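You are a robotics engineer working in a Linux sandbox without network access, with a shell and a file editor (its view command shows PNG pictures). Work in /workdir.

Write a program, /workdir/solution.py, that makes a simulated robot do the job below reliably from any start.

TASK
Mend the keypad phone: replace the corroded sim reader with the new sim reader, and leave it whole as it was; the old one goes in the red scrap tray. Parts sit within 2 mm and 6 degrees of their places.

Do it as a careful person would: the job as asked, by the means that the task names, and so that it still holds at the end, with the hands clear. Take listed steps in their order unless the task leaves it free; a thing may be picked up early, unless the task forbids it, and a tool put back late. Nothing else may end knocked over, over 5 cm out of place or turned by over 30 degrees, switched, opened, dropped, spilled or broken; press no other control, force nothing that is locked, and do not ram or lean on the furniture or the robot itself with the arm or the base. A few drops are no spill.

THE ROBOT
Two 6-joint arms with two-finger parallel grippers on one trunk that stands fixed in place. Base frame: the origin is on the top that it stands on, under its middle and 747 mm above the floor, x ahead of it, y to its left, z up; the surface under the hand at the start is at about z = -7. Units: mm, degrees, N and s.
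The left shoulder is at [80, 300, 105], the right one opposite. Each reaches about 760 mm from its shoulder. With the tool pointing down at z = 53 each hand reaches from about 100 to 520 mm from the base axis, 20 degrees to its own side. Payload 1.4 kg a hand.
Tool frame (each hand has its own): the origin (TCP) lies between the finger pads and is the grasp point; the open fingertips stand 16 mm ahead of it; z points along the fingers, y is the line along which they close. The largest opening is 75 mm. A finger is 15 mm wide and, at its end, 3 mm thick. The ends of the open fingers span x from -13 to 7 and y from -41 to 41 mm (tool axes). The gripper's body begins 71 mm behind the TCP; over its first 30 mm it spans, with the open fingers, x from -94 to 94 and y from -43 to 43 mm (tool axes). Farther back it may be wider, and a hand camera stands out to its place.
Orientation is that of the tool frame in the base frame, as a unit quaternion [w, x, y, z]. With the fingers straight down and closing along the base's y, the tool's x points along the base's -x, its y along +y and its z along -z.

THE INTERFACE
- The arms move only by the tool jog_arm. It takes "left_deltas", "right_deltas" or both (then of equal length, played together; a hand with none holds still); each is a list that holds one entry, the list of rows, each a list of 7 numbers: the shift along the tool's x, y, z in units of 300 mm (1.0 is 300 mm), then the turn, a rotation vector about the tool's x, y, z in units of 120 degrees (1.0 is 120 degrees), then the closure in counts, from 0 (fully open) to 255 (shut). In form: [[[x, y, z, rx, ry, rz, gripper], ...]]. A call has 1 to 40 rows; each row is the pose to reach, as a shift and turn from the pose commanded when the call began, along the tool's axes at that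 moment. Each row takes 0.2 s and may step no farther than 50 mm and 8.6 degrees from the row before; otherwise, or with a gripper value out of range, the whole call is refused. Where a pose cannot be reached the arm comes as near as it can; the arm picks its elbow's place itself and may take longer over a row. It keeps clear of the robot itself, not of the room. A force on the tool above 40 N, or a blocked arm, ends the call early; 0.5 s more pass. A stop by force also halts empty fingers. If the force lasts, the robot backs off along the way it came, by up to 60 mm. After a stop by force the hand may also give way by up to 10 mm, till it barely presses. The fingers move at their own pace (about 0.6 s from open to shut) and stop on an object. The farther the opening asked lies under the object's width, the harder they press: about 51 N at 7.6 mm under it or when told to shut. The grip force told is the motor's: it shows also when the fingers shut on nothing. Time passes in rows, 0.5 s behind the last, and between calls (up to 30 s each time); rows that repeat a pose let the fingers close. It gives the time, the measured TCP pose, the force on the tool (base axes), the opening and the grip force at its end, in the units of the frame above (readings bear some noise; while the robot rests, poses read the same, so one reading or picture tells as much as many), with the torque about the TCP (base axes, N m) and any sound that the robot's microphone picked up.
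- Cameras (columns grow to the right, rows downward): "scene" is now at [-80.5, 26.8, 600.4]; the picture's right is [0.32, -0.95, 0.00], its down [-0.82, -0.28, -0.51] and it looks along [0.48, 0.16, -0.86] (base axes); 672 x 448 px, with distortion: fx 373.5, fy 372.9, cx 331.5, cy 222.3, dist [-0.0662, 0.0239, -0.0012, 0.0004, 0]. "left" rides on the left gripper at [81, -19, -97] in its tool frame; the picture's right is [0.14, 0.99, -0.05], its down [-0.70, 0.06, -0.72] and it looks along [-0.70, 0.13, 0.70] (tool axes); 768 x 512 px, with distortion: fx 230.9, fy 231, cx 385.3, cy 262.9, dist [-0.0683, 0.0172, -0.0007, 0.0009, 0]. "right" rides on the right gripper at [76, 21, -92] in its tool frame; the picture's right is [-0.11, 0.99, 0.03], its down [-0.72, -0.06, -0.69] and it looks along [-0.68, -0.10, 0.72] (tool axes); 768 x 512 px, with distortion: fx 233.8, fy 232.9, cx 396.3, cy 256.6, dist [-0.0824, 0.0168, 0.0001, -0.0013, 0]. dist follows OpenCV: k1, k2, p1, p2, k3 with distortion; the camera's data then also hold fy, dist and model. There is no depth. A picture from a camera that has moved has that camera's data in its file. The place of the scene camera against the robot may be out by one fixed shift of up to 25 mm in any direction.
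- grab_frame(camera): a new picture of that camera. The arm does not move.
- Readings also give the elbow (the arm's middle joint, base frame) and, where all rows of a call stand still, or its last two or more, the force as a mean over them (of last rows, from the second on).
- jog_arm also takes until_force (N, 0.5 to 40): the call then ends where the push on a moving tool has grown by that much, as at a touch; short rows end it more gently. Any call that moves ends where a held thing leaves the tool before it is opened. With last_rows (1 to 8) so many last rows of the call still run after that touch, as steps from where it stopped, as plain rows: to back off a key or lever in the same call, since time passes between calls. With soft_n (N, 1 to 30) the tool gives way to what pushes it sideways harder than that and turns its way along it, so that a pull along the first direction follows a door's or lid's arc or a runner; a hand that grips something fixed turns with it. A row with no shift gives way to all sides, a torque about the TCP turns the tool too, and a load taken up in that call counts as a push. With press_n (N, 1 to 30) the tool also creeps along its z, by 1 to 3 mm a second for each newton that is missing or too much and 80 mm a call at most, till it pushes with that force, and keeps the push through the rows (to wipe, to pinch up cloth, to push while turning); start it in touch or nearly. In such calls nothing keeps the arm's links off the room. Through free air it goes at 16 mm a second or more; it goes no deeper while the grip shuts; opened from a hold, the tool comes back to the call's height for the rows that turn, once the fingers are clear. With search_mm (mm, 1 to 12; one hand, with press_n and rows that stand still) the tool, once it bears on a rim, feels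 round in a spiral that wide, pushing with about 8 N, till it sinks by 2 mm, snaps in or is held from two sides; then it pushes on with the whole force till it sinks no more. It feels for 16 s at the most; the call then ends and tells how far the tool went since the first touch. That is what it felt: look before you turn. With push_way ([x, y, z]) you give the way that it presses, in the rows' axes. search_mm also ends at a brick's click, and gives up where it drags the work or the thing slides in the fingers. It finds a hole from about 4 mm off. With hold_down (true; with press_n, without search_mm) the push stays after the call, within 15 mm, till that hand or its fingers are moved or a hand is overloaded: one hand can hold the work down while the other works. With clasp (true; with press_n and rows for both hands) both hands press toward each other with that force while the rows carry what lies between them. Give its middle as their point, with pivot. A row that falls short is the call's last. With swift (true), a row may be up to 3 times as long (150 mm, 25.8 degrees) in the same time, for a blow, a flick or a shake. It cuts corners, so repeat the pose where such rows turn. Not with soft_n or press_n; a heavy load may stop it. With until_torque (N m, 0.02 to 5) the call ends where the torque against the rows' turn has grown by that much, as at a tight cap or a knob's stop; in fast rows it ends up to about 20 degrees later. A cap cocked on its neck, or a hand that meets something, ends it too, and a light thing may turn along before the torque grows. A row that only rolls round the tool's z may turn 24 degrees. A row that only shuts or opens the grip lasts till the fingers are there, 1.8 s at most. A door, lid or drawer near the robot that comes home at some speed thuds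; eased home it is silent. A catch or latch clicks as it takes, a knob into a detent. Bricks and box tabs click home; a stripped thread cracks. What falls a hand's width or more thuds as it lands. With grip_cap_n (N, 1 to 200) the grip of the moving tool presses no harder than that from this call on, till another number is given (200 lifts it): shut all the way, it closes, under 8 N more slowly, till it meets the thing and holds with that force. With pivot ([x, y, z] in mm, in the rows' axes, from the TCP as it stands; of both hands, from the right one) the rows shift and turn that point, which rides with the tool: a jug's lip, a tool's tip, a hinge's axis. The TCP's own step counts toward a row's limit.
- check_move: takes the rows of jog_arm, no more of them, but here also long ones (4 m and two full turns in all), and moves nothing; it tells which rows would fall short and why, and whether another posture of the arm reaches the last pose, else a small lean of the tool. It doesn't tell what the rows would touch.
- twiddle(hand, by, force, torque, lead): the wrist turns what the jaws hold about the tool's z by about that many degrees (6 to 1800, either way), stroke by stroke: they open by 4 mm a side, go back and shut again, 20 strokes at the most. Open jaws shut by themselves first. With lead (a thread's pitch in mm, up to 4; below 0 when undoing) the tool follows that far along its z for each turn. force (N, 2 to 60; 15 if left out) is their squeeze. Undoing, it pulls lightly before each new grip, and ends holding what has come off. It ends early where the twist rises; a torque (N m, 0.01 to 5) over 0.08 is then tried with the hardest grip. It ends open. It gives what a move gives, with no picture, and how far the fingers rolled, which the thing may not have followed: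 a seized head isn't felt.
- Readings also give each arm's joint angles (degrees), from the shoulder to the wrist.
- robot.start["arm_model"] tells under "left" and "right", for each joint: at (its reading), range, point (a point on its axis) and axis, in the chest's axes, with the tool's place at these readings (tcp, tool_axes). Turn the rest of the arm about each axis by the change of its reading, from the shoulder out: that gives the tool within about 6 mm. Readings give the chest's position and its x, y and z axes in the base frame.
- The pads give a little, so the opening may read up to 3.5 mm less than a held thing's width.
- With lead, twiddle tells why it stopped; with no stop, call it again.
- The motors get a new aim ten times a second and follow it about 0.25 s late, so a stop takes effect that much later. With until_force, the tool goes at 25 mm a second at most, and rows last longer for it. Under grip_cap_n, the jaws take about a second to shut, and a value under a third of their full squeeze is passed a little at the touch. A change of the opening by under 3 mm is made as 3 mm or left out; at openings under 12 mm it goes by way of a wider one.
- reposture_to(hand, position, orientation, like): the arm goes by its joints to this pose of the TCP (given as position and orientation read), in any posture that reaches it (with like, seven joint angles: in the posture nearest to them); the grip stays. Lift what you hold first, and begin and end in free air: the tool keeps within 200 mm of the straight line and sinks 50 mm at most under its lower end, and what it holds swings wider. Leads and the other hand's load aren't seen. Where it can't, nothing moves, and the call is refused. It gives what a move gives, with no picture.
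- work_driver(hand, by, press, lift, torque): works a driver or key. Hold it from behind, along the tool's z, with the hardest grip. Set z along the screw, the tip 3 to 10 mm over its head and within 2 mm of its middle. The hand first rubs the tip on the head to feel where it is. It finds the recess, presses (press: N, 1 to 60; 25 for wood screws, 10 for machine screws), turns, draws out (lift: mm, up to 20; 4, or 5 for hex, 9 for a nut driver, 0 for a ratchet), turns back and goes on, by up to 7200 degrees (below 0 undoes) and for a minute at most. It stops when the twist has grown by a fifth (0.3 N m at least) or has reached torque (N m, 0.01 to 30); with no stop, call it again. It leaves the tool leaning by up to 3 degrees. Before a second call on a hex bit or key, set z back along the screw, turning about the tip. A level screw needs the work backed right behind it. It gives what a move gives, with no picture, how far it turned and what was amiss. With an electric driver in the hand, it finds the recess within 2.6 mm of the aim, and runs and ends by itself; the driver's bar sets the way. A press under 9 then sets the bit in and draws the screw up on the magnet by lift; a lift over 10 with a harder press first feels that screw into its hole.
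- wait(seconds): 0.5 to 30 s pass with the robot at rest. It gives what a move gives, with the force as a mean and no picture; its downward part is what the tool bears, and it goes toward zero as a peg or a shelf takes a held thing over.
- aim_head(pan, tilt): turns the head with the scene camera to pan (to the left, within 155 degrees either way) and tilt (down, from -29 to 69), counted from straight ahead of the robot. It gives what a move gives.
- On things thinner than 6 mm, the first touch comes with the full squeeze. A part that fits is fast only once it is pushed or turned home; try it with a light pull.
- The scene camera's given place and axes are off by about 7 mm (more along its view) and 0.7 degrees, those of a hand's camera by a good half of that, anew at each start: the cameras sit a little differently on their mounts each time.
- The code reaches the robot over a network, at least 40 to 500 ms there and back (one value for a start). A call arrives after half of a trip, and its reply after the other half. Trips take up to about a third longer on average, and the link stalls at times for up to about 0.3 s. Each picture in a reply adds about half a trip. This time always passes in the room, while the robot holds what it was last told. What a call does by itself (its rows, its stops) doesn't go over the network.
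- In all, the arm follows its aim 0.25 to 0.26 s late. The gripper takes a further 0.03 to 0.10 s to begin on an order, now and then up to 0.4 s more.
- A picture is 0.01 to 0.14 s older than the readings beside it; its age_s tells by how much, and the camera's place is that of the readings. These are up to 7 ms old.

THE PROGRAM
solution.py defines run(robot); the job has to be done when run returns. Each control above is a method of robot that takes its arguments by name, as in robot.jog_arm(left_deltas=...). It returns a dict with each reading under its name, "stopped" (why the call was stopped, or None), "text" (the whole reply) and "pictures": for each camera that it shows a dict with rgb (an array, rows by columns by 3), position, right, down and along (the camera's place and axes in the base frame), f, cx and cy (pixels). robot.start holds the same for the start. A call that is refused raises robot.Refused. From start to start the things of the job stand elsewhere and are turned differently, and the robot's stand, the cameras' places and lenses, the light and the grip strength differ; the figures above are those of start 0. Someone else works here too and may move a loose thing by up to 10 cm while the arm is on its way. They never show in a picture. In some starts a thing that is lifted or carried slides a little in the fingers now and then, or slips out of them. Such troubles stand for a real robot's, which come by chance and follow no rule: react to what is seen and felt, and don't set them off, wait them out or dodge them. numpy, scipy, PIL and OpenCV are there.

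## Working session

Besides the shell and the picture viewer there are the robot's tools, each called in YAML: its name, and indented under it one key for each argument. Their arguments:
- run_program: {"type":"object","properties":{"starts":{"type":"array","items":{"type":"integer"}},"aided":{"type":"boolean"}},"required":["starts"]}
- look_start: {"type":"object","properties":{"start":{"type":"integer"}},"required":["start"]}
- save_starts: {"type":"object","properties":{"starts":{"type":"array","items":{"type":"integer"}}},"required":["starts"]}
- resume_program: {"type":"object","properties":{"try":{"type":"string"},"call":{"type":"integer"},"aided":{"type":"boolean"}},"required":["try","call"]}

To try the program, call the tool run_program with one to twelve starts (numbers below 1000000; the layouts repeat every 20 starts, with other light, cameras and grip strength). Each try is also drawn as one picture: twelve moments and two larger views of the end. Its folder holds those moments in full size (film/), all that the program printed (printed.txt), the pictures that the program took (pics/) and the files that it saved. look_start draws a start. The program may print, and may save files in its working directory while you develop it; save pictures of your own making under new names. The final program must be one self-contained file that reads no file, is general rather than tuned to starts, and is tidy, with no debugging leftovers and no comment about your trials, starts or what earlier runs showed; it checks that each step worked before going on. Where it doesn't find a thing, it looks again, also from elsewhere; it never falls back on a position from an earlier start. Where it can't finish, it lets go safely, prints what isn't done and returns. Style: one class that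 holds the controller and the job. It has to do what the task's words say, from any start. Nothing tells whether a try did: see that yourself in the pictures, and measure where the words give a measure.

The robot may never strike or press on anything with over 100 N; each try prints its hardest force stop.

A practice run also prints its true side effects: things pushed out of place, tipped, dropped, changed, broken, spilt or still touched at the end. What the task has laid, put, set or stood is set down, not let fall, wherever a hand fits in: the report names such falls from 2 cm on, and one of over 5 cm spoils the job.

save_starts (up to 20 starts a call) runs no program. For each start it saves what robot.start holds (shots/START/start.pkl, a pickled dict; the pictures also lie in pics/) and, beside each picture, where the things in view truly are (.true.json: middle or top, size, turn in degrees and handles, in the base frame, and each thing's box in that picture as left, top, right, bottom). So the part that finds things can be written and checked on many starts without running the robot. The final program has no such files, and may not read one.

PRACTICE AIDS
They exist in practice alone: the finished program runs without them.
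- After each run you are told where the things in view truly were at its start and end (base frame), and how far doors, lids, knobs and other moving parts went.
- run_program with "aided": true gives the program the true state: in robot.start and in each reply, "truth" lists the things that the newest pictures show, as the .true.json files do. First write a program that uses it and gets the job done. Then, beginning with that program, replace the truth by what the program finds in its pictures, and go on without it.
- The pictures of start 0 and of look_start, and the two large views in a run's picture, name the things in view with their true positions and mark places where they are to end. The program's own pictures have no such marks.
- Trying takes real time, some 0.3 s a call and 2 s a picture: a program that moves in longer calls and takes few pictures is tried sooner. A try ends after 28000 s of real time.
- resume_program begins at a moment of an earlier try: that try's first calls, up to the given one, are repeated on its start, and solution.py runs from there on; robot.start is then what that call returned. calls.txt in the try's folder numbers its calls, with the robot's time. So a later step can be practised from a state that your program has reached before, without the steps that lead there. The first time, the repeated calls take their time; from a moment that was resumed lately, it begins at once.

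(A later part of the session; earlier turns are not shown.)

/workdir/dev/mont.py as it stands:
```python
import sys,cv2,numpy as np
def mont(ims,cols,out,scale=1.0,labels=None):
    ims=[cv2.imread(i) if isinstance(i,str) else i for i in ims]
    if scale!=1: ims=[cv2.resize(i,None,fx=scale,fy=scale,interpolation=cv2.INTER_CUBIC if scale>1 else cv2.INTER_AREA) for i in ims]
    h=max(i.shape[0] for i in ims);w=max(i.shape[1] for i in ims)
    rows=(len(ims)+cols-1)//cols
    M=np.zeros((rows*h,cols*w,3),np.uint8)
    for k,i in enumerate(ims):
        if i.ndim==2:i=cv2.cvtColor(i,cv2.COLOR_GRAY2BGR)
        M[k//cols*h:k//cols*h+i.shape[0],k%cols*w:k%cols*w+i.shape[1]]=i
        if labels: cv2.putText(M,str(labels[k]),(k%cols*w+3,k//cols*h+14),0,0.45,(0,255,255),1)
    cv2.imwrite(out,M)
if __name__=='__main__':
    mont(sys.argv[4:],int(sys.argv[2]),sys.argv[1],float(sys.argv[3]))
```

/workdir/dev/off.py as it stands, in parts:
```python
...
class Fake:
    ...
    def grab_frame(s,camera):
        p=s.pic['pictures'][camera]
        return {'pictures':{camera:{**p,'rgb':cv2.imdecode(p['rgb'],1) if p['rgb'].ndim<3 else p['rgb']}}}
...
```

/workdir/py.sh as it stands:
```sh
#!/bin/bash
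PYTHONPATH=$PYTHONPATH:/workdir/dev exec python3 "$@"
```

```bash
cd /workdir && cat runs/032_start606/printed.txt; ls runs/032_start606/pics | grep png | tr '\n' ' '; wc runs/032_start606/calls.txt; sed -n 205,290p runs/032_start606/calls.txt | cut -c1-150
```

```text
The phone is mended.
000_left.png 000_right.png 000_scene.png 010_scene.png 013_left.png 017_left.png 021_left.png 024_left.png 028_left.png 032_left.png 036_left.png 041_left.png 044_left.png 054_left.png 055_scene.png 060_left.png 068_left.png 073_left.png 078_left.png 081_left.png 091_left.png 092_scene.png 107_left.png 115_left.png 120_left.png 128_left.png 130_left.png 133_left.png 141_left.png 144_left.png 151_left.png 154_scene.png 157_left.png 171_left.png 176_left.png 180_left.png 188_left.png 193_left.png 195_left.png 197_left.png 201_left.png 205_left.png 212_left.png 216_left.png 219_left.png 226_left.png 235_left.png 240_left.png 249_left.png 258_left.png 260_left.png 262_left.png 266_left.png 270_left.png 273_left.png 279_left.png 287_left.png 294_left.png 314_left.png 322_left.png 327_left.png 329_left.png 331_left.png 334_left.png 337_left.png 341_left.png 349_left.png 352_left.png 357_left.png 361_left.png 366_left.png 373_left.png  333 1332 6770 runs/032_start606/calls.txt
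205 258.9 s jog_arm
206 260.3 s jog_arm
207 260.4 s check_move
208 266.3 s jog_arm
209 266.4 s grab_frame
210 268.1 s jog_arm
211 269.9 s jog_arm
212 271.8 s jog_arm
213 273.6 s jog_arm
214 275.2 s jog_arm
215 276.4 s jog_arm
216 277.6 s jog_arm
217 277.7 s grab_frame
218 279.6 s jog_arm
219 281.0 s jog_arm
220 282.8 s jog_arm
221 285.2 s jog_arm
222 287.6 s jog_arm
223 289.4 s jog_arm
224 291.2 s jog_arm
225 291.3 s grab_frame
226 292.8 s jog_arm
227 292.9 s grab_frame
228 295.3 s jog_arm
229 295.4 s grab_frame
230 295.7 s check_move
231 301.3 s jog_arm
232 301.4 s grab_frame
233 304.0 s jog_arm
234 306.4 s jog_arm
235 308.8 s jog_arm
236 308.9 s grab_frame
237 311.6 s jog_arm
238 313.4 s jog_arm
239 313.5 s grab_frame
240 315.1 s jog_arm
241 316.3 s jog_arm
242 317.6 s jog_arm
243 318.8 s jog_arm
244 318.9 s grab_frame
245 320.2 s jog_arm
246 321.4 s jog_arm
247 322.6 s jog_arm
248 323.9 s jog_arm
249 325.1 s jog_arm
250 326.3 s jog_arm
251 327.7 s jog_arm
252 327.8 s grab_frame
253 329.4 s jog_arm
254 331.2 s jog_arm
255 332.6 s jog_arm
256 332.7 s check_move
257 334.5 s jog_arm
258 334.6 s grab_frame
259 336.6 s jog_arm
260 338.4 s jog_arm
261 340.9 s jog_arm
262 343.3 s jog_arm
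263 344.9 s jog_arm
264 346.1 s jog_arm
265 347.3 s jog_arm
266 348.6 s jog_arm
267 349.8 s jog_arm
268 351.1 s jog_arm
269 352.3 s jog_arm
270 353.6 s jog_arm
271 354.8 s jog_arm
272 356.2 s jog_arm
273 358.0 s jog_arm
274 359.4 s jog_arm
275 359.5 s check_move
276 364.3 s jog_arm
277 364.4 s grab_frame
278 366.0 s jog_arm
279 368.3 s jog_arm
280 370.7 s jog_arm
281 373.2 s jog_arm
282 374.8 s jog_arm
283 376.0 s jog_arm
284 376.1 s grab_frame
285 378.1 s jog_arm
286 379.4 s jog_arm
287 381.3 s jog_arm
288 383.1 s jog_arm
289 383.2 s grab_frame
290 384.6 s jog_arm
```

```bash
cd /workdir && cat > dev/c606.py <<'E'
from off import *
r=sys.argv[1];ims=[]
for n in sys.argv[2:]:
    im=cv2.imread(f'runs/{r}/pics/{n}_left.png')[170:400,290:520]
    im=cv2.resize((255*(im/255)**(1/1.4)).astype(np.uint8),None,fx=2,fy=2,interpolation=cv2.INTER_CUBIC);cv2.putText(im,n,(3,14),0,.5,(0,255,255));ims.append(im)
while len(ims)%4:ims.append(0*ims[0])
cv2.imwrite('v/a.png',np.vstack([np.hstack(ims[i:i+4]) for i in range(0,len(ims),4)]))
E
./py.sh dev/c606.py 032_start606 073 266 270 273 279 287 294 327 329 331 334 337; ls runs/032_start606/film; sed -n 290,340p runs/032_start606/calls.txt | tr '\n' ';'
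```

```text
00_0s.png
01_22s.png
02_45s.png
03_71s.png
04_94s.png
05_122s.png
06_155s.png
07_183s.png
08_228s.png
09_301s.png
10_373s.png
11_445s.png
290 384.6 s jog_arm;291 384.7 s grab_frame;292 387.0 s jog_arm;293 387.1 s grab_frame;294 387.4 s check_move;295 391.6 s jog_arm;296 391.7 s grab_frame;297 393.6 s jog_arm;298 393.8 s grab_frame;299 395.7 s jog_arm;300 398.1 s jog_arm;301 400.5 s jog_arm;302 400.6 s grab_frame;303 403.2 s jog_arm;304 405.6 s jog_arm;305 408.1 s jog_arm;306 410.5 s jog_arm;307 412.9 s jog_arm;308 414.7 s jog_arm;309 414.8 s grab_frame;310 416.8 s jog_arm;311 418.6 s jog_arm;312 418.7 s grab_frame;313 420.7 s jog_arm;314 422.5 s jog_arm;315 424.3 s jog_arm;316 426.1 s jog_arm;317 426.2 s grab_frame;318 427.9 s jog_arm;319 429.1 s jog_arm;320 430.3 s jog_arm;321 430.4 s grab_frame;322 431.7 s jog_arm;323 432.9 s jog_arm;324 434.2 s jog_arm;325 435.6 s jog_arm;326 435.7 s grab_frame;327 437.3 s jog_arm;328 439.3 s jog_arm;329 440.7 s jog_arm;330 440.8 s check_move;331 442.6 s jog_arm;332 442.7 s grab_frame;333 445.1 s jog_arm;
```

View /workdir/v/a.png

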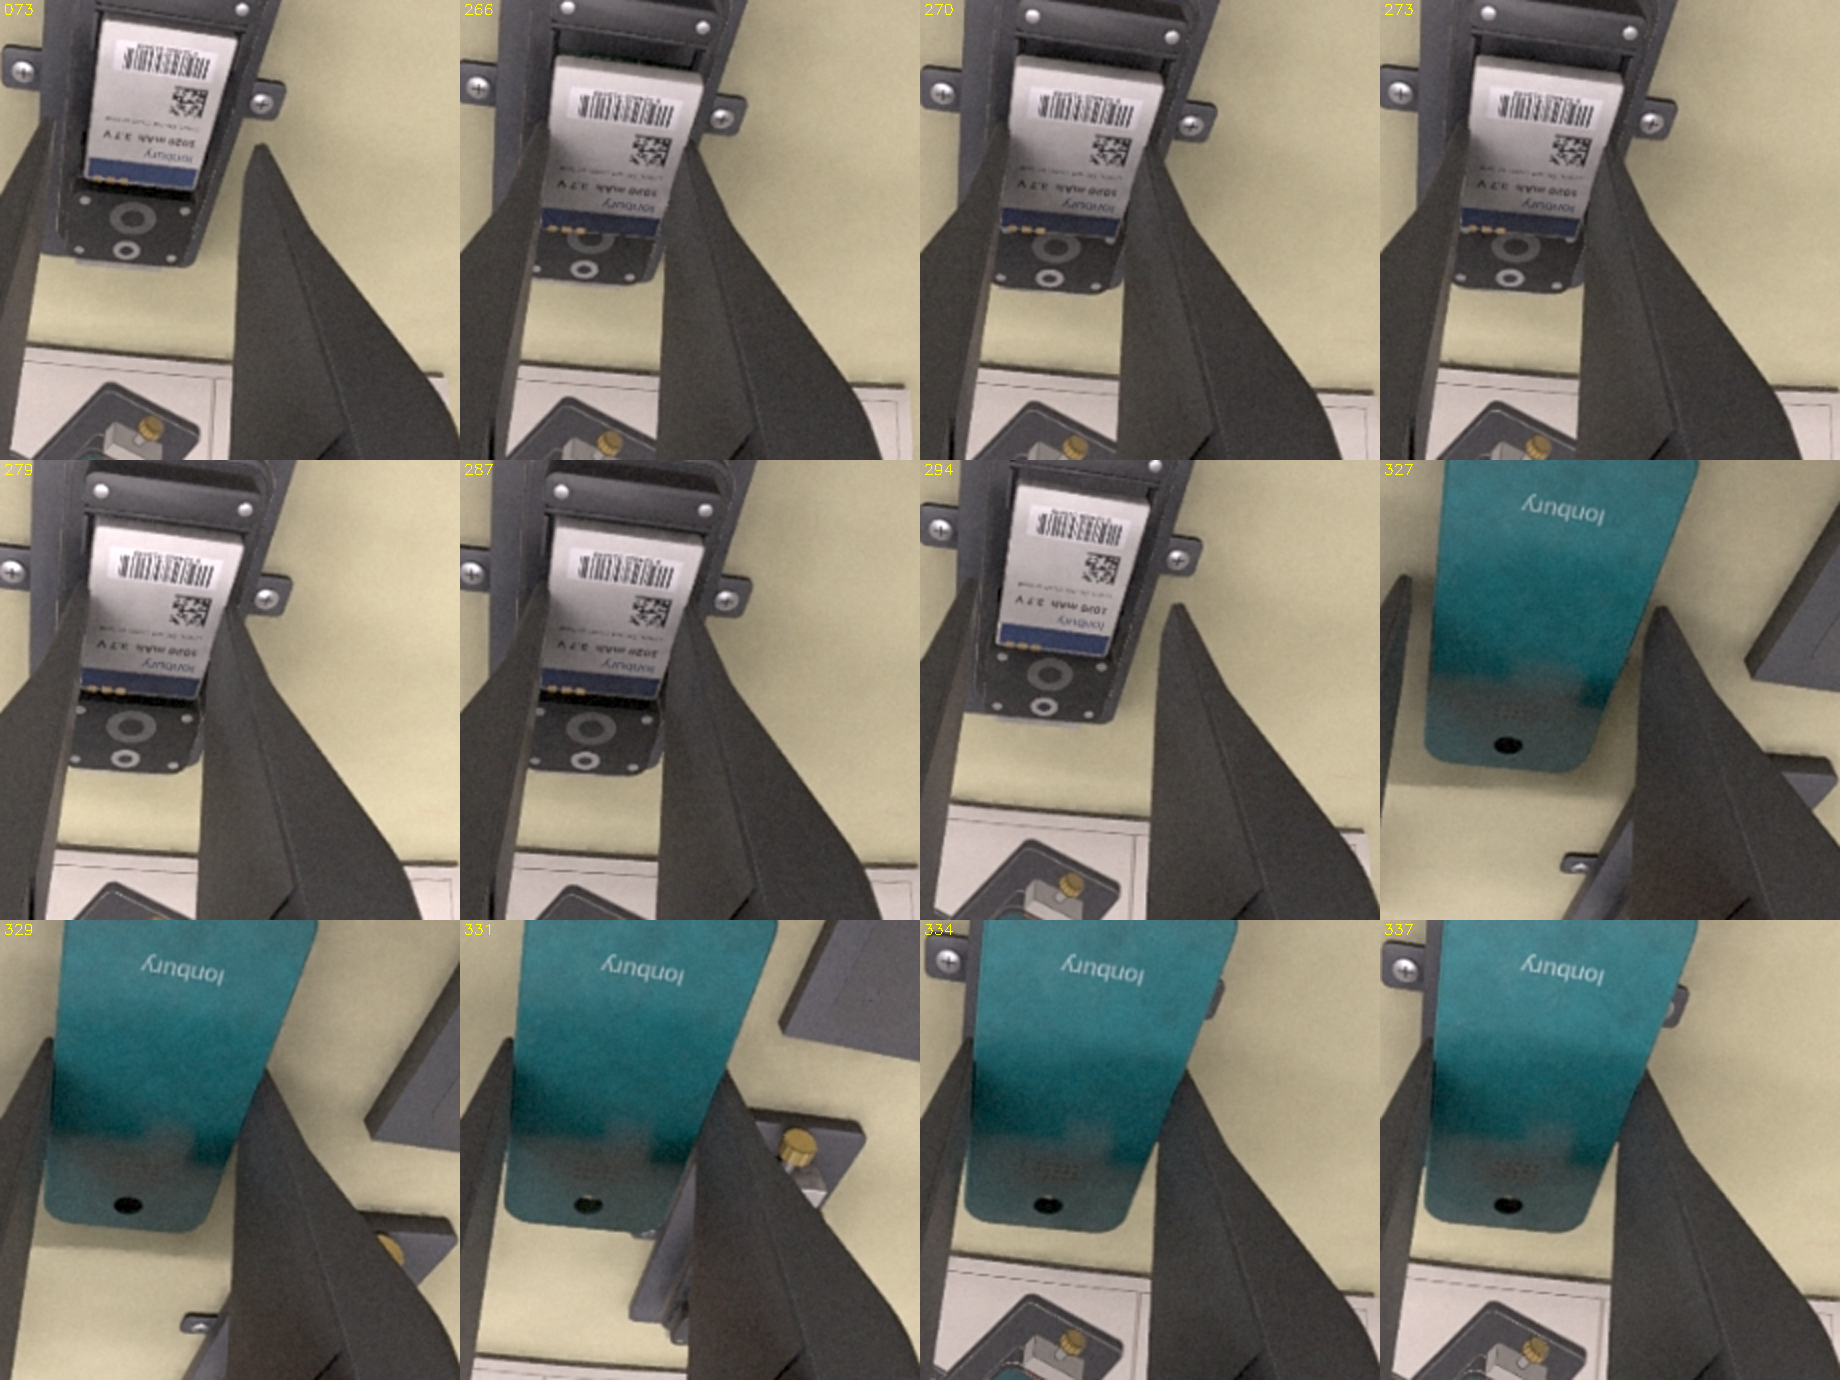

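```bash
cd /workdir && cp solution.py dev/final32.py && cat > solution.py <<'E'
def run(robot):
    reply = robot.grab_frame(camera="left")
    for thing in reply.get("truth") or []:
        print(thing)
E
cat build.sh; ls src
```

```text
#!/bin/bash
cd /workdir
if [ "$1" = final ]; then cat src/*.py | grep -v '#DEV' > solution.py; else cat src/*.py dev/trial.py "$@" > solution.py; fi
python3 -m py_compile solution.py; rm -rf __pycache__; wc -l solution.py
a_geom.py
b_shapes.py
c_vision.py
d_arm.py
e_see.py
f_job.py
```

resume_program:
  try: "032_start606"
  call: 274
  aided: true

```text
start 606: the program ran to its end; ended at 360 s after 1 calls; force stops 0; side effects: none; picture: runs/033_start606/film.png
truly, at the start (base frame, mm): teal back cover middle [222.0, 214.0, 25.0], turned -88.0 degrees; scrap top [241.0, 23.0, -3.0], turned -81.0 degrees; leaflet middle [478.0, 215.0, 125.0], turned -90.0 degrees; red scrap tray middle [241.0, 23.0, 5.0], turned -81.0 degrees; spares rest middle [219.0, 439.0, 1.0], turned -100.0 degrees; lid rest middle [260.0, -690.0, 1.0], turned -88.0 degrees
truly, at the end (base frame, mm): white battery middle [208.0, 214.0, 27.0], turned -88.0 degrees; teal back cover middle [95.0, 129.0, -1.0], turned -88.0 degrees; corroded sim reader middle [234.0, 36.0, -1.0], turned -91.0 degrees; scrap top [241.0, 23.0, -3.0], turned -81.0 degrees; red scrap tray middle [241.0, 23.0, 5.0], turned -81.0 degrees; spares rest middle [219.0, 439.0, 1.0], turned -100.0 degrees; leaflet middle [478.0, 215.0, 125.0], turned -90.0 degrees; power bank lid middle [260.0, -690.0, 11.0], turned -88.0 degrees; lid rest middle [260.0, -690.0, 1.0], turned -88.0 degrees; purple cell middle [127.0, -715.0, 30.0], turned -88.0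 degrees; cell stand middle [103.0, -788.0, 2.0], turned -88.0 degrees; silver sleeve middle [265.0, -840.0, 31.0], turned -88.0 degrees
{'name': 'white battery', 'centre': [208.0, 214.0, 27.0], 'size': [32.0, 50.0, 5.0], 'yaw': -88.0, 'tilt': 0, 'foot_top_z': [24.0, 29.0]}
{'name': 'teal back cover', 'centre': [95.0, 129.0, -1.0], 'size': [47.0, 107.0, 12.0], 'yaw': -88.0, 'tilt': 0, 'foot_top_z': [-7.0, 4.0]}
{'name': 'corroded sim reader', 'centre': [234.0, 36.0, -1.0], 'size': [19.0, 16.0, 4.0], 'yaw': -91.0, 'tilt': 0, 'foot_top_z': [-3.0, 1.0]}
{'name': 'scrap', 'top': [241.0, 23.0, -3.0], 'size': [119.0, 87.0], 'yaw': -81.0}
{'name': 'red scrap tray', 'centre': [241.0, 23.0, 5.0], 'size': [125.0, 94.0, 25.0], 'yaw': -81.0, 'tilt': 0, 'foot_top_z': [-7.0, 18.0]}
{'name': 'spares rest', 'centre': [219.0, 439.0, 1.0], 'size': [141.0, 102.0, 17.0], 'yaw': -100.0, 'tilt': 0, 'foot_top_z': [-7.0, 9.0]}
{'name': 'leaflet', 'centre': [478.0, 215.0, 125.0], 'size': [419.0, 192.0, 265.0], 'yaw': -90.0, 'tilt': 0, 'foot_top_z': [-7.0, 258.0]}
{'name': 'lid rest', 'centre': [260.0, -690.0, 1.0], 'size': [126.0, 79.0, 16.0], 'yaw': -88.0, 'tilt': 0, 'foot_top_z': [-7.0, 9.0]}
```

```bash
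cd /workdir && ./build.sh final && cmp solution.py dev/final32.py && ls runs/033_start606/pics | tail -4 && n=$(ls runs/033_start606/pics | grep left.png | tail -1 | cut -c1-3) && ./py.sh dev/c606.py 033_start606 $n
```

```text
1523 solution.py
315_left.json
315_left.png
```

View /workdir/v/a.png

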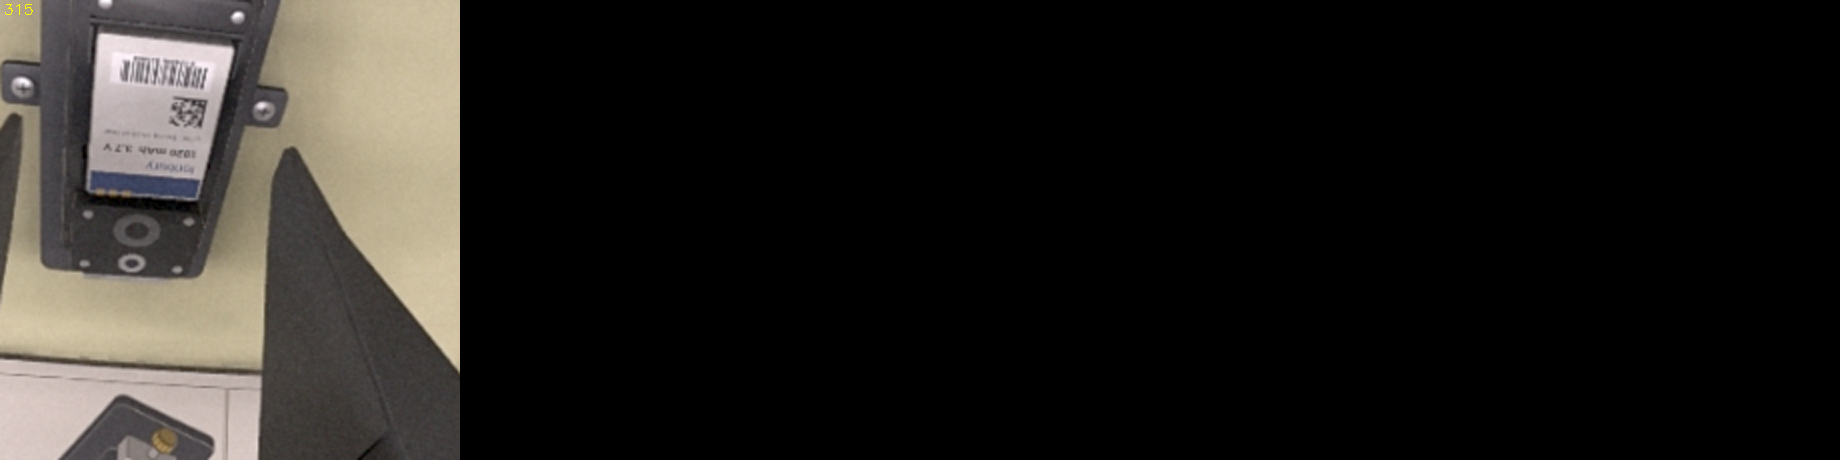

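run_program:
  starts: [613,614,615,616,617,618,619,626,628,629,634,637]

```text
start 613: the program ran to its end; ended at 448 s after 339 calls; force stops 0; side effects: none; picture: runs/034_start613/film.png
truly, at the start (base frame, mm): new sim reader middle [241.0, 395.0, 14.0], turned -48.0 degrees; teal back cover middle [175.0, 186.0, 31.0], turned -76.0 degrees; scrap top [226.0, 3.0, 0.0], turned -77.0 degrees; spares rest middle [211.0, 428.0, 4.0], turned -48.0 degrees; leaflet middle [439.0, 115.0, 122.0], turned -68.0 degrees; red scrap tray middle [226.0, 3.0, 8.0], turned -77.0 degrees; power bank lid middle [393.0, -692.0, 13.0], turned -76.0 degrees; lid rest middle [393.0, -692.0, 3.0], turned -76.0 degrees
truly, at the end (base frame, mm): teal back cover middle [175.0, 186.0, 31.0], turned -76.0 degrees; corroded sim reader middle [220.0, 17.0, 2.0], turned -90.0 degrees; scrap top [226.0, 3.0, 0.0], turned -77.0 degrees; red scrap tray middle [226.0, 3.0, 8.0], turned -77.0 degrees; leaflet middle [439.0, 115.0, 122.0], turned -68.0 degrees; spares rest middle [211.0, 428.0, 4.0], turned -48.0 degrees; power bank lid middle [393.0, -692.0, 13.0], turned -76.0 degrees; lid rest middle [393.0, -692.0, 3.0], turned -76.0 degrees; purple cell middle [268.0, -745.0, 33.0], turned -68.0 degrees; purple cell middle [218.0, -758.0, 33.0], turned -80.0 degrees; purple cell middle [279.0, -791.0, 33.0], turned -57.0 degrees; cell stand middle [260.0, -821.0, 5.0], turned -76.0 degrees
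The phone is mended.

start 614: the program ran to its end; ended at 532 s after 311 calls; force stops 0; side effects: none; picture: runs/034_start614/film.png
truly, at the start (base frame, mm): new sim reader middle [253.0, 172.0, 9.0], turned -81.0 degrees; teal back cover middle [340.0, -12.0, 24.0], turned -99.0 degrees; scrap top [319.0, -193.0, -5.0], turned -92.0 degrees; red scrap tray middle [319.0, -193.0, 4.0], turned -92.0 degrees; spares rest middle [246.0, 216.0, -1.0], turned -81.0 degrees; leaflet middle [576.0, 11.0, 120.0], turned -113.0 degrees
truly, at the end (base frame, mm): teal back cover middle [340.0, -12.0, 24.0], turned -98.0 degrees; corroded sim reader middle [316.0, -179.0, -3.0], turned -61.0 degrees; scrap top [319.0, -193.0, -5.0], turned -92.0 degrees; red scrap tray middle [319.0, -193.0, 4.0], turned -92.0 degrees; leaflet middle [576.0, 11.0, 120.0], turned -113.0 degrees; spares rest middle [246.0, 216.0, -1.0], turned -81.0 degrees
The phone is mended.

start 615: the program ran to its end; ended at 417 s after 299 calls; force stops 0; side effects: none; picture: runs/034_start615/film.png
truly, at the start (base frame, mm): new sim reader middle [151.0, 96.0, 13.0], turned -96.0 degrees; teal back cover middle [300.0, -31.0, 30.0], turned -76.0 degrees; scrap top [350.0, -245.0, 0.0], turned -87.0 degrees; red scrap tray middle [350.0, -245.0, 8.0], turned -87.0 degrees; spares rest middle [157.0, 141.0, 3.0], turned -96.0 degrees; leaflet middle [596.0, -44.0, 132.0], turned -82.0 degrees
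truly, at the end (base frame, mm): teal back cover middle [300.0, -31.0, 30.0], turned -76.0 degrees; corroded sim reader middle [352.0, -239.0, 2.0], turned -60.0 degrees; scrap top [350.0, -245.0, 0.0], turned -87.0 degrees; red scrap tray middle [350.0, -245.0, 8.0], turned -87.0 degrees; spares rest middle [157.0, 141.0, 3.0], turned -96.0 degrees; leaflet middle [596.0, -44.0, 132.0], turned -82.0 degrees
The phone is mended.

start 616: the program ran to its end; ended at 474 s after 304 calls; force stops 0; side effects: none; picture: runs/034_start616/film.png
truly, at the start (base frame, mm): teal back cover middle [304.0, 191.0, 30.0], turned -89.0 degrees; scrap top [319.0, -5.0, 2.0], turned -92.0 degrees; spares rest middle [211.0, 413.0, 6.0], turned -107.0 degrees; leaflet middle [556.0, 89.0, 140.0], turned -94.0 degrees; red scrap tray middle [319.0, -5.0, 11.0], turned -92.0 degrees; power bank lid middle [317.0, -714.0, 17.0], turned -89.0 degrees; lid rest middle [317.0, -714.0, 6.0], turned -89.0 degrees
truly, at the end (base frame, mm): teal back cover middle [304.0, 191.0, 30.0], turned -89.0 degrees; corroded sim reader middle [311.0, 8.0, 4.0], turned -89.0 degrees; scrap top [319.0, -5.0, 2.0], turned -92.0 degrees; red scrap tray middle [319.0, -5.0, 11.0], turned -92.0 degrees; leaflet middle [556.0, 89.0, 140.0], turned -94.0 degrees; spares rest middle [211.0, 413.0, 6.0], turned -107.0 degrees; power bank lid middle [317.0, -714.0, 17.0], turned -89.0 degrees; lid rest middle [317.0, -714.0, 6.0], turned -89.0 degrees; cell stand middle [158.0, -811.0, 7.0], turned -90.0 degrees
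The phone is mended.

start 617: the program ran to its end; ended at 511 s after 301 calls; force stops 0; side effects: none; picture: runs/034_start617/film.png
truly, at the start (base frame, mm): new sim reader middle [284.0, 261.0, 11.0], turned -85.0 degrees; teal back cover middle [211.0, 100.0, 26.0], turned -97.0 degrees; scrap top [204.0, -85.0, -2.0], turned -107.0 degrees; spares rest middle [280.0, 304.0, 2.0], turned -85.0 degrees; leaflet middle [468.0, 140.0, 134.0], turned -95.0 degrees; red scrap tray middle [204.0, -85.0, 6.0], turned -107.0 degrees
truly, at the end (base frame, mm): teal back cover middle [211.0, 100.0, 26.0], turned -97.0 degrees; corroded sim reader middle [199.0, -71.0, -1.0], turned -90.0 degrees; scrap top [204.0, -85.0, -2.0], turned -107.0 degrees; red scrap tray middle [204.0, -85.0, 6.0], turned -107.0 degrees; spares rest middle [280.0, 304.0, 2.0], turned -85.0 degrees; leaflet middle [468.0, 140.0, 134.0], turned -95.0 degrees; lid rest middle [105.0, -799.0, 2.0], turned -97.0 degrees
The phone is mended.

start 618: the program ran to its end; ended at 452 s after 276 calls; force stops 0; side effects: none; picture: runs/034_start618/film.png
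truly, at the start (base frame, mm): new sim reader middle [186.0, 151.0, 9.0], turned -85.0 degrees; teal back cover middle [276.0, 27.0, 25.0], turned -101.0 degrees; scrap top [249.0, -152.0, -4.0], turned -103.0 degrees; leaflet middle [511.0, -116.0, 133.0], turned -96.0 degrees; red scrap tray middle [249.0, -152.0, 5.0], turned -103.0 degrees; spares rest middle [183.0, 193.0, 0.0], turned -85.0 degrees
truly, at the end (base frame, mm): teal back cover middle [276.0, 27.0, 25.0], turned -101.0 degrees; corroded sim reader middle [248.0, -142.0, -2.0], turned -62.0 degrees; scrap top [249.0, -152.0, -4.0], turned -103.0 degrees; red scrap tray middle [249.0, -152.0, 5.0], turned -103.0 degrees; spares rest middle [183.0, 193.0, 0.0], turned -85.0 degrees; leaflet middle [511.0, -116.0, 133.0], turned -96.0 degrees
The phone is mended.

start 619: the program ran to its end; ended at 467 s after 303 calls; force stops 0; side effects: none; picture: runs/034_start619/film.png
truly, at the start (base frame, mm): new sim reader middle [338.0, 165.0, 9.0], turned -81.0 degrees; teal back cover middle [266.0, 55.0, 24.0], turned -86.0 degrees; scrap top [293.0, -132.0, -5.0], turned -90.0 degrees; spares rest middle [331.0, 209.0, -1.0], turned -81.0 degrees; red scrap tray middle [293.0, -132.0, 4.0], turned -90.0 degrees; leaflet middle [557.0, 86.0, 135.0], turned -90.0 degrees
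truly, at the end (base frame, mm): teal back cover middle [266.0, 55.0, 24.0], turned -86.0 degrees; corroded sim reader middle [290.0, -120.0, -3.0], turned -61.0 degrees; scrap top [293.0, -132.0, -5.0], turned -90.0 degrees; spares rest middle [331.0, 209.0, -1.0], turned -81.0 degrees; red scrap tray middle [293.0, -132.0, 4.0], turned -90.0 degrees; leaflet middle [557.0, 86.0, 135.0], turned -90.0 degrees
The phone is mended.

start 626: the program ran to its end; ended at 410 s after 292 calls; force stops 0; side effects: none; picture: runs/034_start626/film.png
truly, at the start (base frame, mm): new sim reader middle [212.0, 398.0, 11.0], turned -100.0 degrees; teal back cover middle [222.0, 214.0, 25.0], turned -88.0 degrees; scrap top [241.0, 23.0, -3.0], turned -81.0 degrees; leaflet middle [479.0, 215.0, 125.0], turned -90.0 degrees; red scrap tray middle [241.0, 23.0, 5.0], turned -81.0 degrees; spares rest middle [219.0, 439.0, 1.0], turned -100.0 degrees; power bank lid middle [260.0, -690.0, 11.0], turned -88.0 degrees; lid rest middle [260.0, -690.0, 1.0], turned -88.0 degrees
truly, at the end (base frame, mm): teal back cover middle [222.0, 214.0, 25.0], turned -88.0 degrees; corroded sim reader middle [233.0, 40.0, -1.0], turned -90.0 degrees; scrap top [241.0, 23.0, -3.0], turned -81.0 degrees; red scrap tray middle [241.0, 23.0, 5.0], turned -81.0 degrees; leaflet middle [479.0, 215.0, 125.0], turned -90.0 degrees; spares rest middle [219.0, 439.0, 1.0], turned -100.0 degrees; power bank lid middle [260.0, -690.0, 11.0], turned -88.0 degrees; lid rest middle [260.0, -690.0, 1.0], turned -88.0 degrees; purple cell middle [127.0, -715.0, 30.0], turned -88.0 degrees; purple cell middle [74.0, -716.0, 30.0], turned -88.0 degrees; purple cell middle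 [128.0, -763.0, 30.0], turned -89.0 degrees; cell stand middle [103.0, -788.0, 2.0], turned -88.0 degrees; silver sleeve middle [265.0, -840.0, 31.0], turned -88.0 degrees
The phone is mended.

start 628: the program ran to its end; ended at 505 s after 330 calls; force stops 0; side effects: none; picture: runs/034_start628/film.png
truly, at the start (base frame, mm): new sim reader middle [236.0, 86.0, 17.0], turned -55.0 degrees; teal back cover middle [302.0, -21.0, 32.0], turned -81.0 degrees; scrap top [278.0, -128.0, 3.0], turned -179.0 degrees; red scrap tray middle [278.0, -128.0, 11.0], turned -179.0 degrees; leaflet middle [508.0, 50.0, 125.0], turned -92.0 degrees; spares rest middle [209.0, 126.0, 7.0], turned -55.0 degrees
truly, at the end (base frame, mm): teal back cover middle [302.0, -21.0, 32.0], turned -81.0 degrees; corroded sim reader middle [275.0, -113.0, 5.0], turned -60.0 degrees; scrap top [278.0, -128.0, 3.0], turned -179.0 degrees; red scrap tray middle [278.0, -128.0, 11.0], turned -179.0 degrees; spares rest middle [209.0, 126.0, 7.0], turned -55.0 degrees; leaflet middle [508.0, 50.0, 125.0], turned -92.0 degrees
The phone is mended.

start 629: the program ran to its end; ended at 418 s after 277 calls; force stops 0; side effects: none; picture: runs/034_start629/film.png
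truly, at the start (base frame, mm): new sim reader middle [169.0, 89.0, 14.0], turned -62.0 degrees; teal back cover middle [305.0, -40.0, 29.0], turned -77.0 degrees; scrap top [359.0, -227.0, 1.0], turned -72.0 degrees; red scrap tray middle [359.0, -227.0, 9.0], turned -72.0 degrees; leaflet middle [563.0, 68.0, 129.0], turned -79.0 degrees; spares rest middle [147.0, 130.0, 5.0], turned -62.0 degrees
truly, at the end (base frame, mm): teal back cover middle [305.0, -40.0, 29.0], turned -77.0 degrees; corroded sim reader middle [355.0, -216.0, 3.0], turned -61.0 degrees; scrap top [359.0, -227.0, 1.0], turned -72.0 degrees; red scrap tray middle [359.0, -227.0, 9.0], turned -72.0 degrees; spares rest middle [147.0, 130.0, 5.0], turned -62.0 degrees; leaflet middle [563.0, 68.0, 129.0], turned -79.0 degrees
The phone is mended.

start 634: the program ran to its end; ended at 572 s after 367 calls; force stops 0; side effects: none; picture: runs/034_start634/film.png
truly, at the start (base frame, mm): new sim reader middle [253.0, 172.0, 9.0], turned -81.0 degrees; teal back cover middle [340.0, -12.0, 24.0], turned -99.0 degrees; scrap top [319.0, -193.0, -5.0], turned -92.0 degrees; red scrap tray middle [319.0, -193.0, 4.0], turned -92.0 degrees; spares rest middle [246.0, 216.0, -1.0], turned -81.0 degrees; leaflet middle [576.0, 11.0, 120.0], turned -113.0 degrees
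truly, at the end (base frame, mm): teal back cover middle [340.0, -12.0, 24.0], turned -99.0 degrees; corroded sim reader middle [316.0, -180.0, -3.0], turned -62.0 degrees; scrap top [319.0, -193.0, -5.0], turned -92.0 degrees; red scrap tray middle [319.0, -193.0, 4.0], turned -92.0 degrees; leaflet middle [576.0, 11.0, 120.0], turned -113.0 degrees; spares rest middle [246.0, 216.0, -1.0], turned -81.0 degrees
Trying the new reader again: stopped in row 6 (left hand): the held thing left the tool; the commanded pose is now the measured one.
The phone is mended.

start 637: the program ran to its end; ended at 583 s after 319 calls; force stops 0; side effects: none; picture: runs/034_start637/film.png
truly, at the start (base frame, mm): new sim reader middle [284.0, 261.0, 11.0], turned -85.0 degrees; teal back cover middle [211.0, 100.0, 26.0], turned -97.0 degrees; scrap top [204.0, -85.0, -2.0], turned -107.0 degrees; spares rest middle [280.0, 304.0, 2.0], turned -85.0 degrees; leaflet middle [468.0, 140.0, 134.0], turned -95.0 degrees; red scrap tray middle [204.0, -85.0, 6.0], turned -107.0 degrees
truly, at the end (base frame, mm): teal back cover middle [211.0, 100.0, 26.0], turned -97.0 degrees; corroded sim reader middle [199.0, -73.0, -1.0], turned -89.0 degrees; scrap top [204.0, -85.0, -2.0], turned -107.0 degrees; red scrap tray middle [204.0, -85.0, 6.0], turned -107.0 degrees; spares rest middle [280.0, 304.0, 2.0], turned -85.0 degrees; leaflet middle [468.0, 140.0, 134.0], turned -95.0 degrees
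The phone is mended.
```

```bash
cd /workdir && rm -f v/a.png && ./py.sh dev/chkf.py 34; ls -la v/a.png; ls runs/034_start634/pics | grep left.png | cut -c1-3 | tr '\n' ' '
```

```text
613 reader [-0.1  0.3  0.1] 0.90 battery [0.  0.  0.8] 0.99
614 reader [ 0.   0.2 -0.8] 0.96 battery [0.  0.  0.3] 0.99
615 reader [-0.2  0.3  0.1] 0.92 battery [0.  0.  0.9] 0.98
616 reader [-0.3 -0.  -0.1] 0.96 battery [-0.   0.  -0.1] 0.99
617 reader [-0.2  0.3  0. ] 0.95 battery [-0.   0.   0.3] 0.97
618 reader [-0.2  0.2 -0.3] 0.99 battery [0.  0.  0.5] 0.95
619 reader [-0.1  0.1  0.5] 0.99 battery [ 0.1  0.  -0.4] 0.98
626 reader [-0.2  0.2  0. ] 1.00 battery [0.  0.  0.2] 0.94
628 reader [-0.2  0.1 -0.2] 0.94 battery [1.  0.  0.2] 0.97
629 reader [-0.3 -0.1  0.1] 0.97 battery [ 0.  -0.  -0.3] 0.99
634 reader [-0.1 -0.3 -0.1] 0.94 battery [ 0.  -0.   0.3] 0.99
637 reader [-0.2  0.3 -0.3] 0.99 battery [-0.   0.   0.9] 0.95
-rw-r--r-- 1 agent agent 2415977 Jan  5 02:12 v/a.png
000 014 017 021 025 029 034 040 042 054 060 066 071 081 088 091 094 102 107 116 120 130 132 137 141 146 148 154 159 167 172 176 181 187 193 195 197 212 216 224 230 232 234 237 242 244 249 253 257 260 266 275 281 287 292 294 297 300 307 314 316 320 326 333 337 343 348 350 352 355 359 361 363 366 372 379 387 394 399 405 411 
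```

View /workdir/v/a.png

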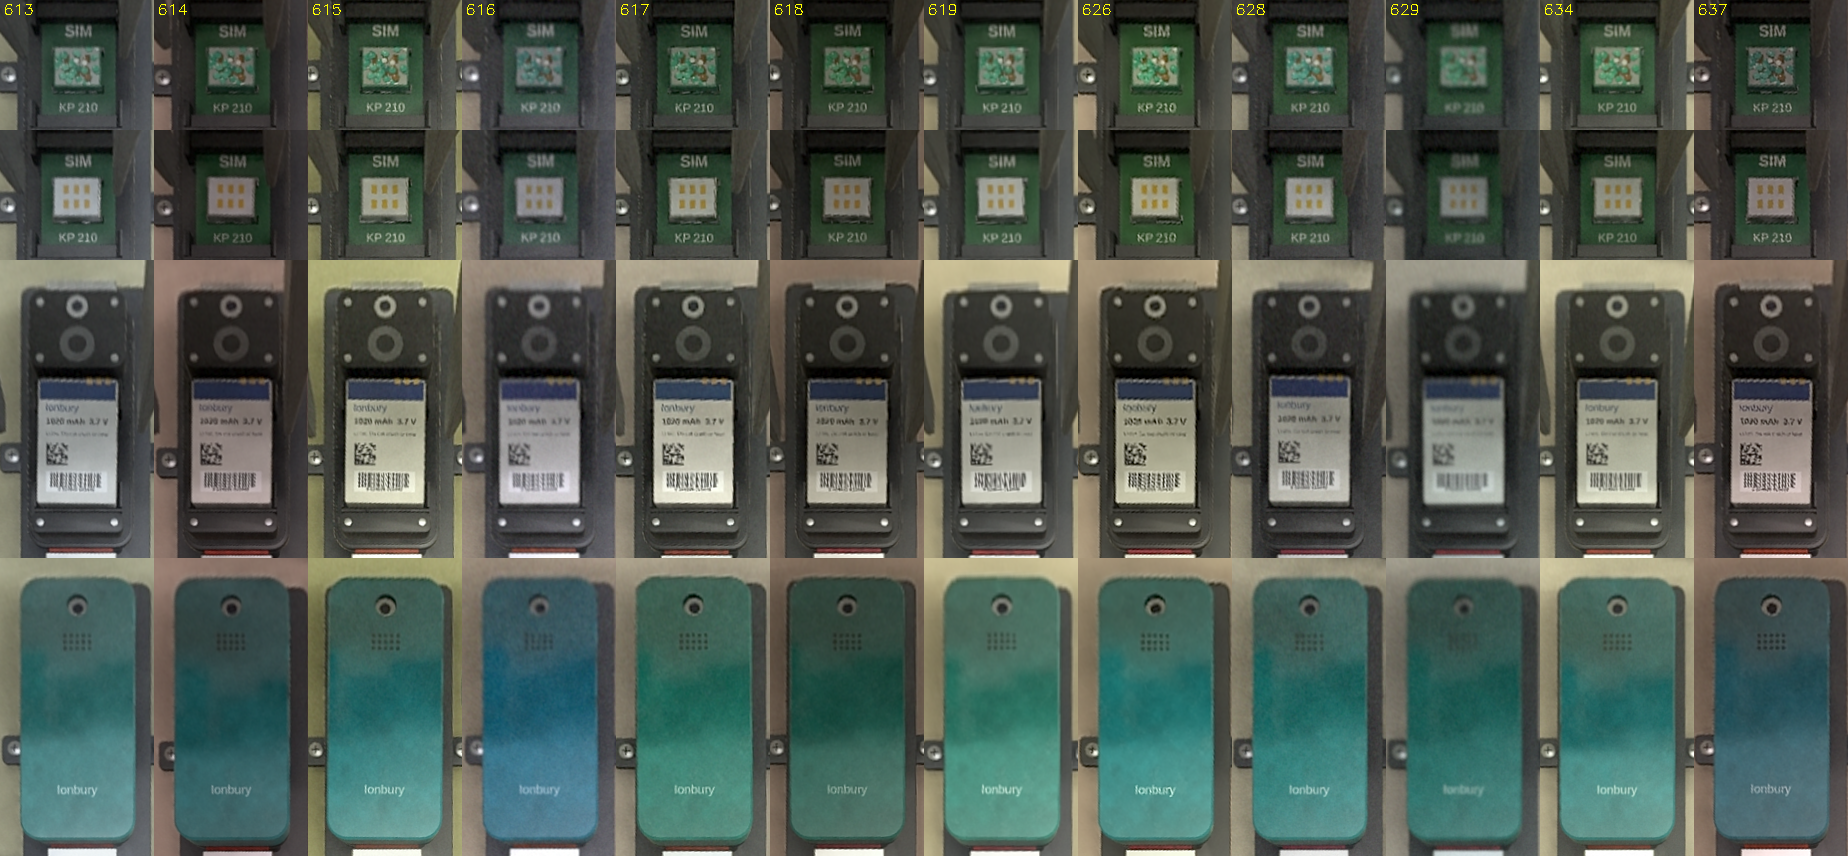

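```bash
cd /workdir && ./py.sh dev/c606.py 034_start634 181 187 193 195 197 212 216 224 230 232 234 237
```

```text
(no output)
```

View /workdir/v/a.png

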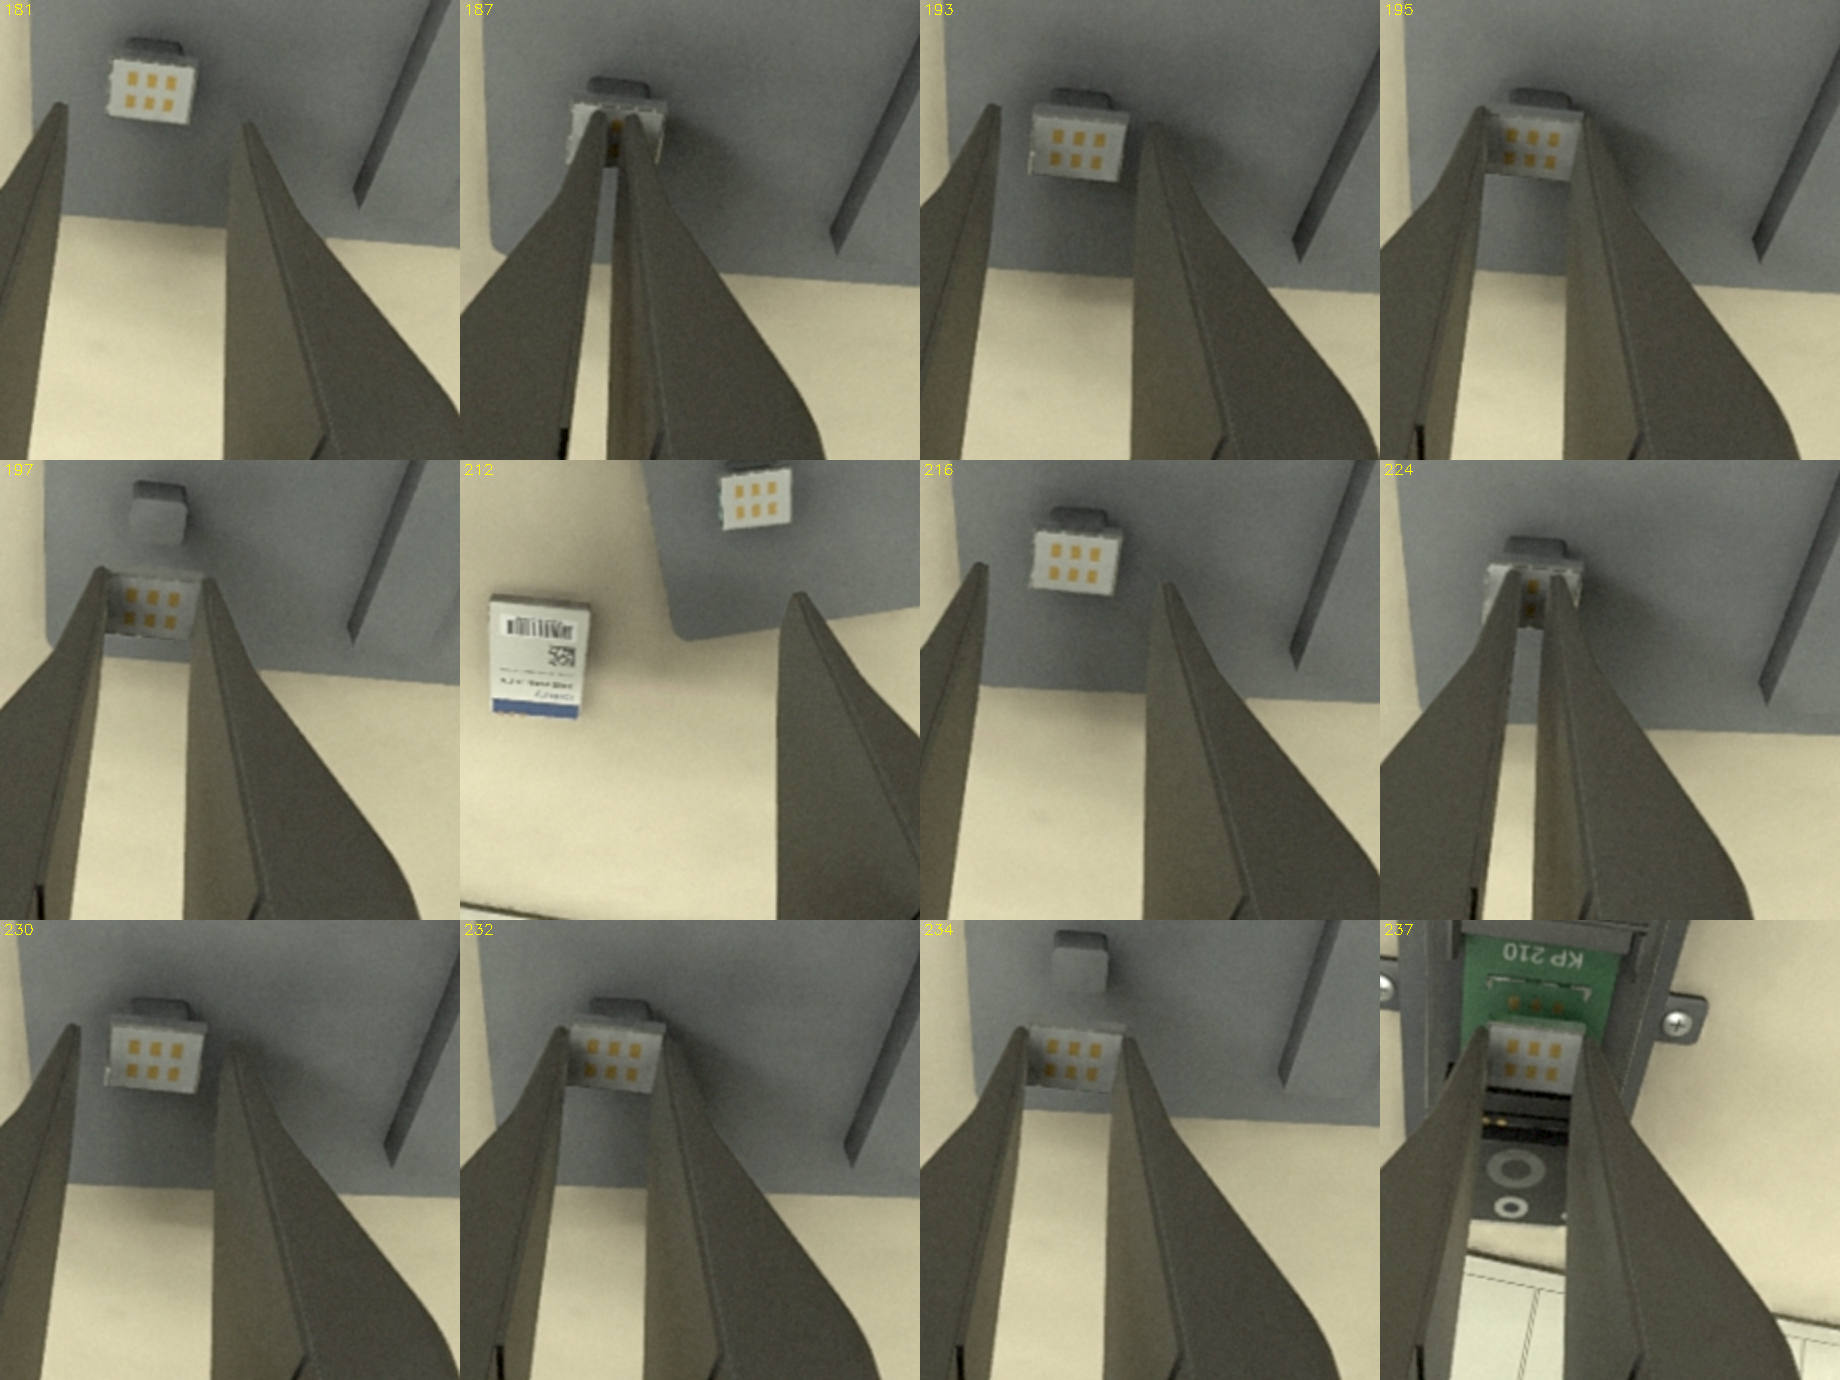

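run_program:
  starts: [11]

```text
start 11: the simulator could not run this start; take another
```

```bash
cd /workdir && cmp solution.py runs/034_start637/solution.py && cmp solution.py runs/032_start600/solution.py && echo "same as tried" && grep -nE "open\(|pickle|imwrite|truth|DEV|np\.load" solution.py; grep -c "^class " solution.py
```

```text
same as tried
1
```

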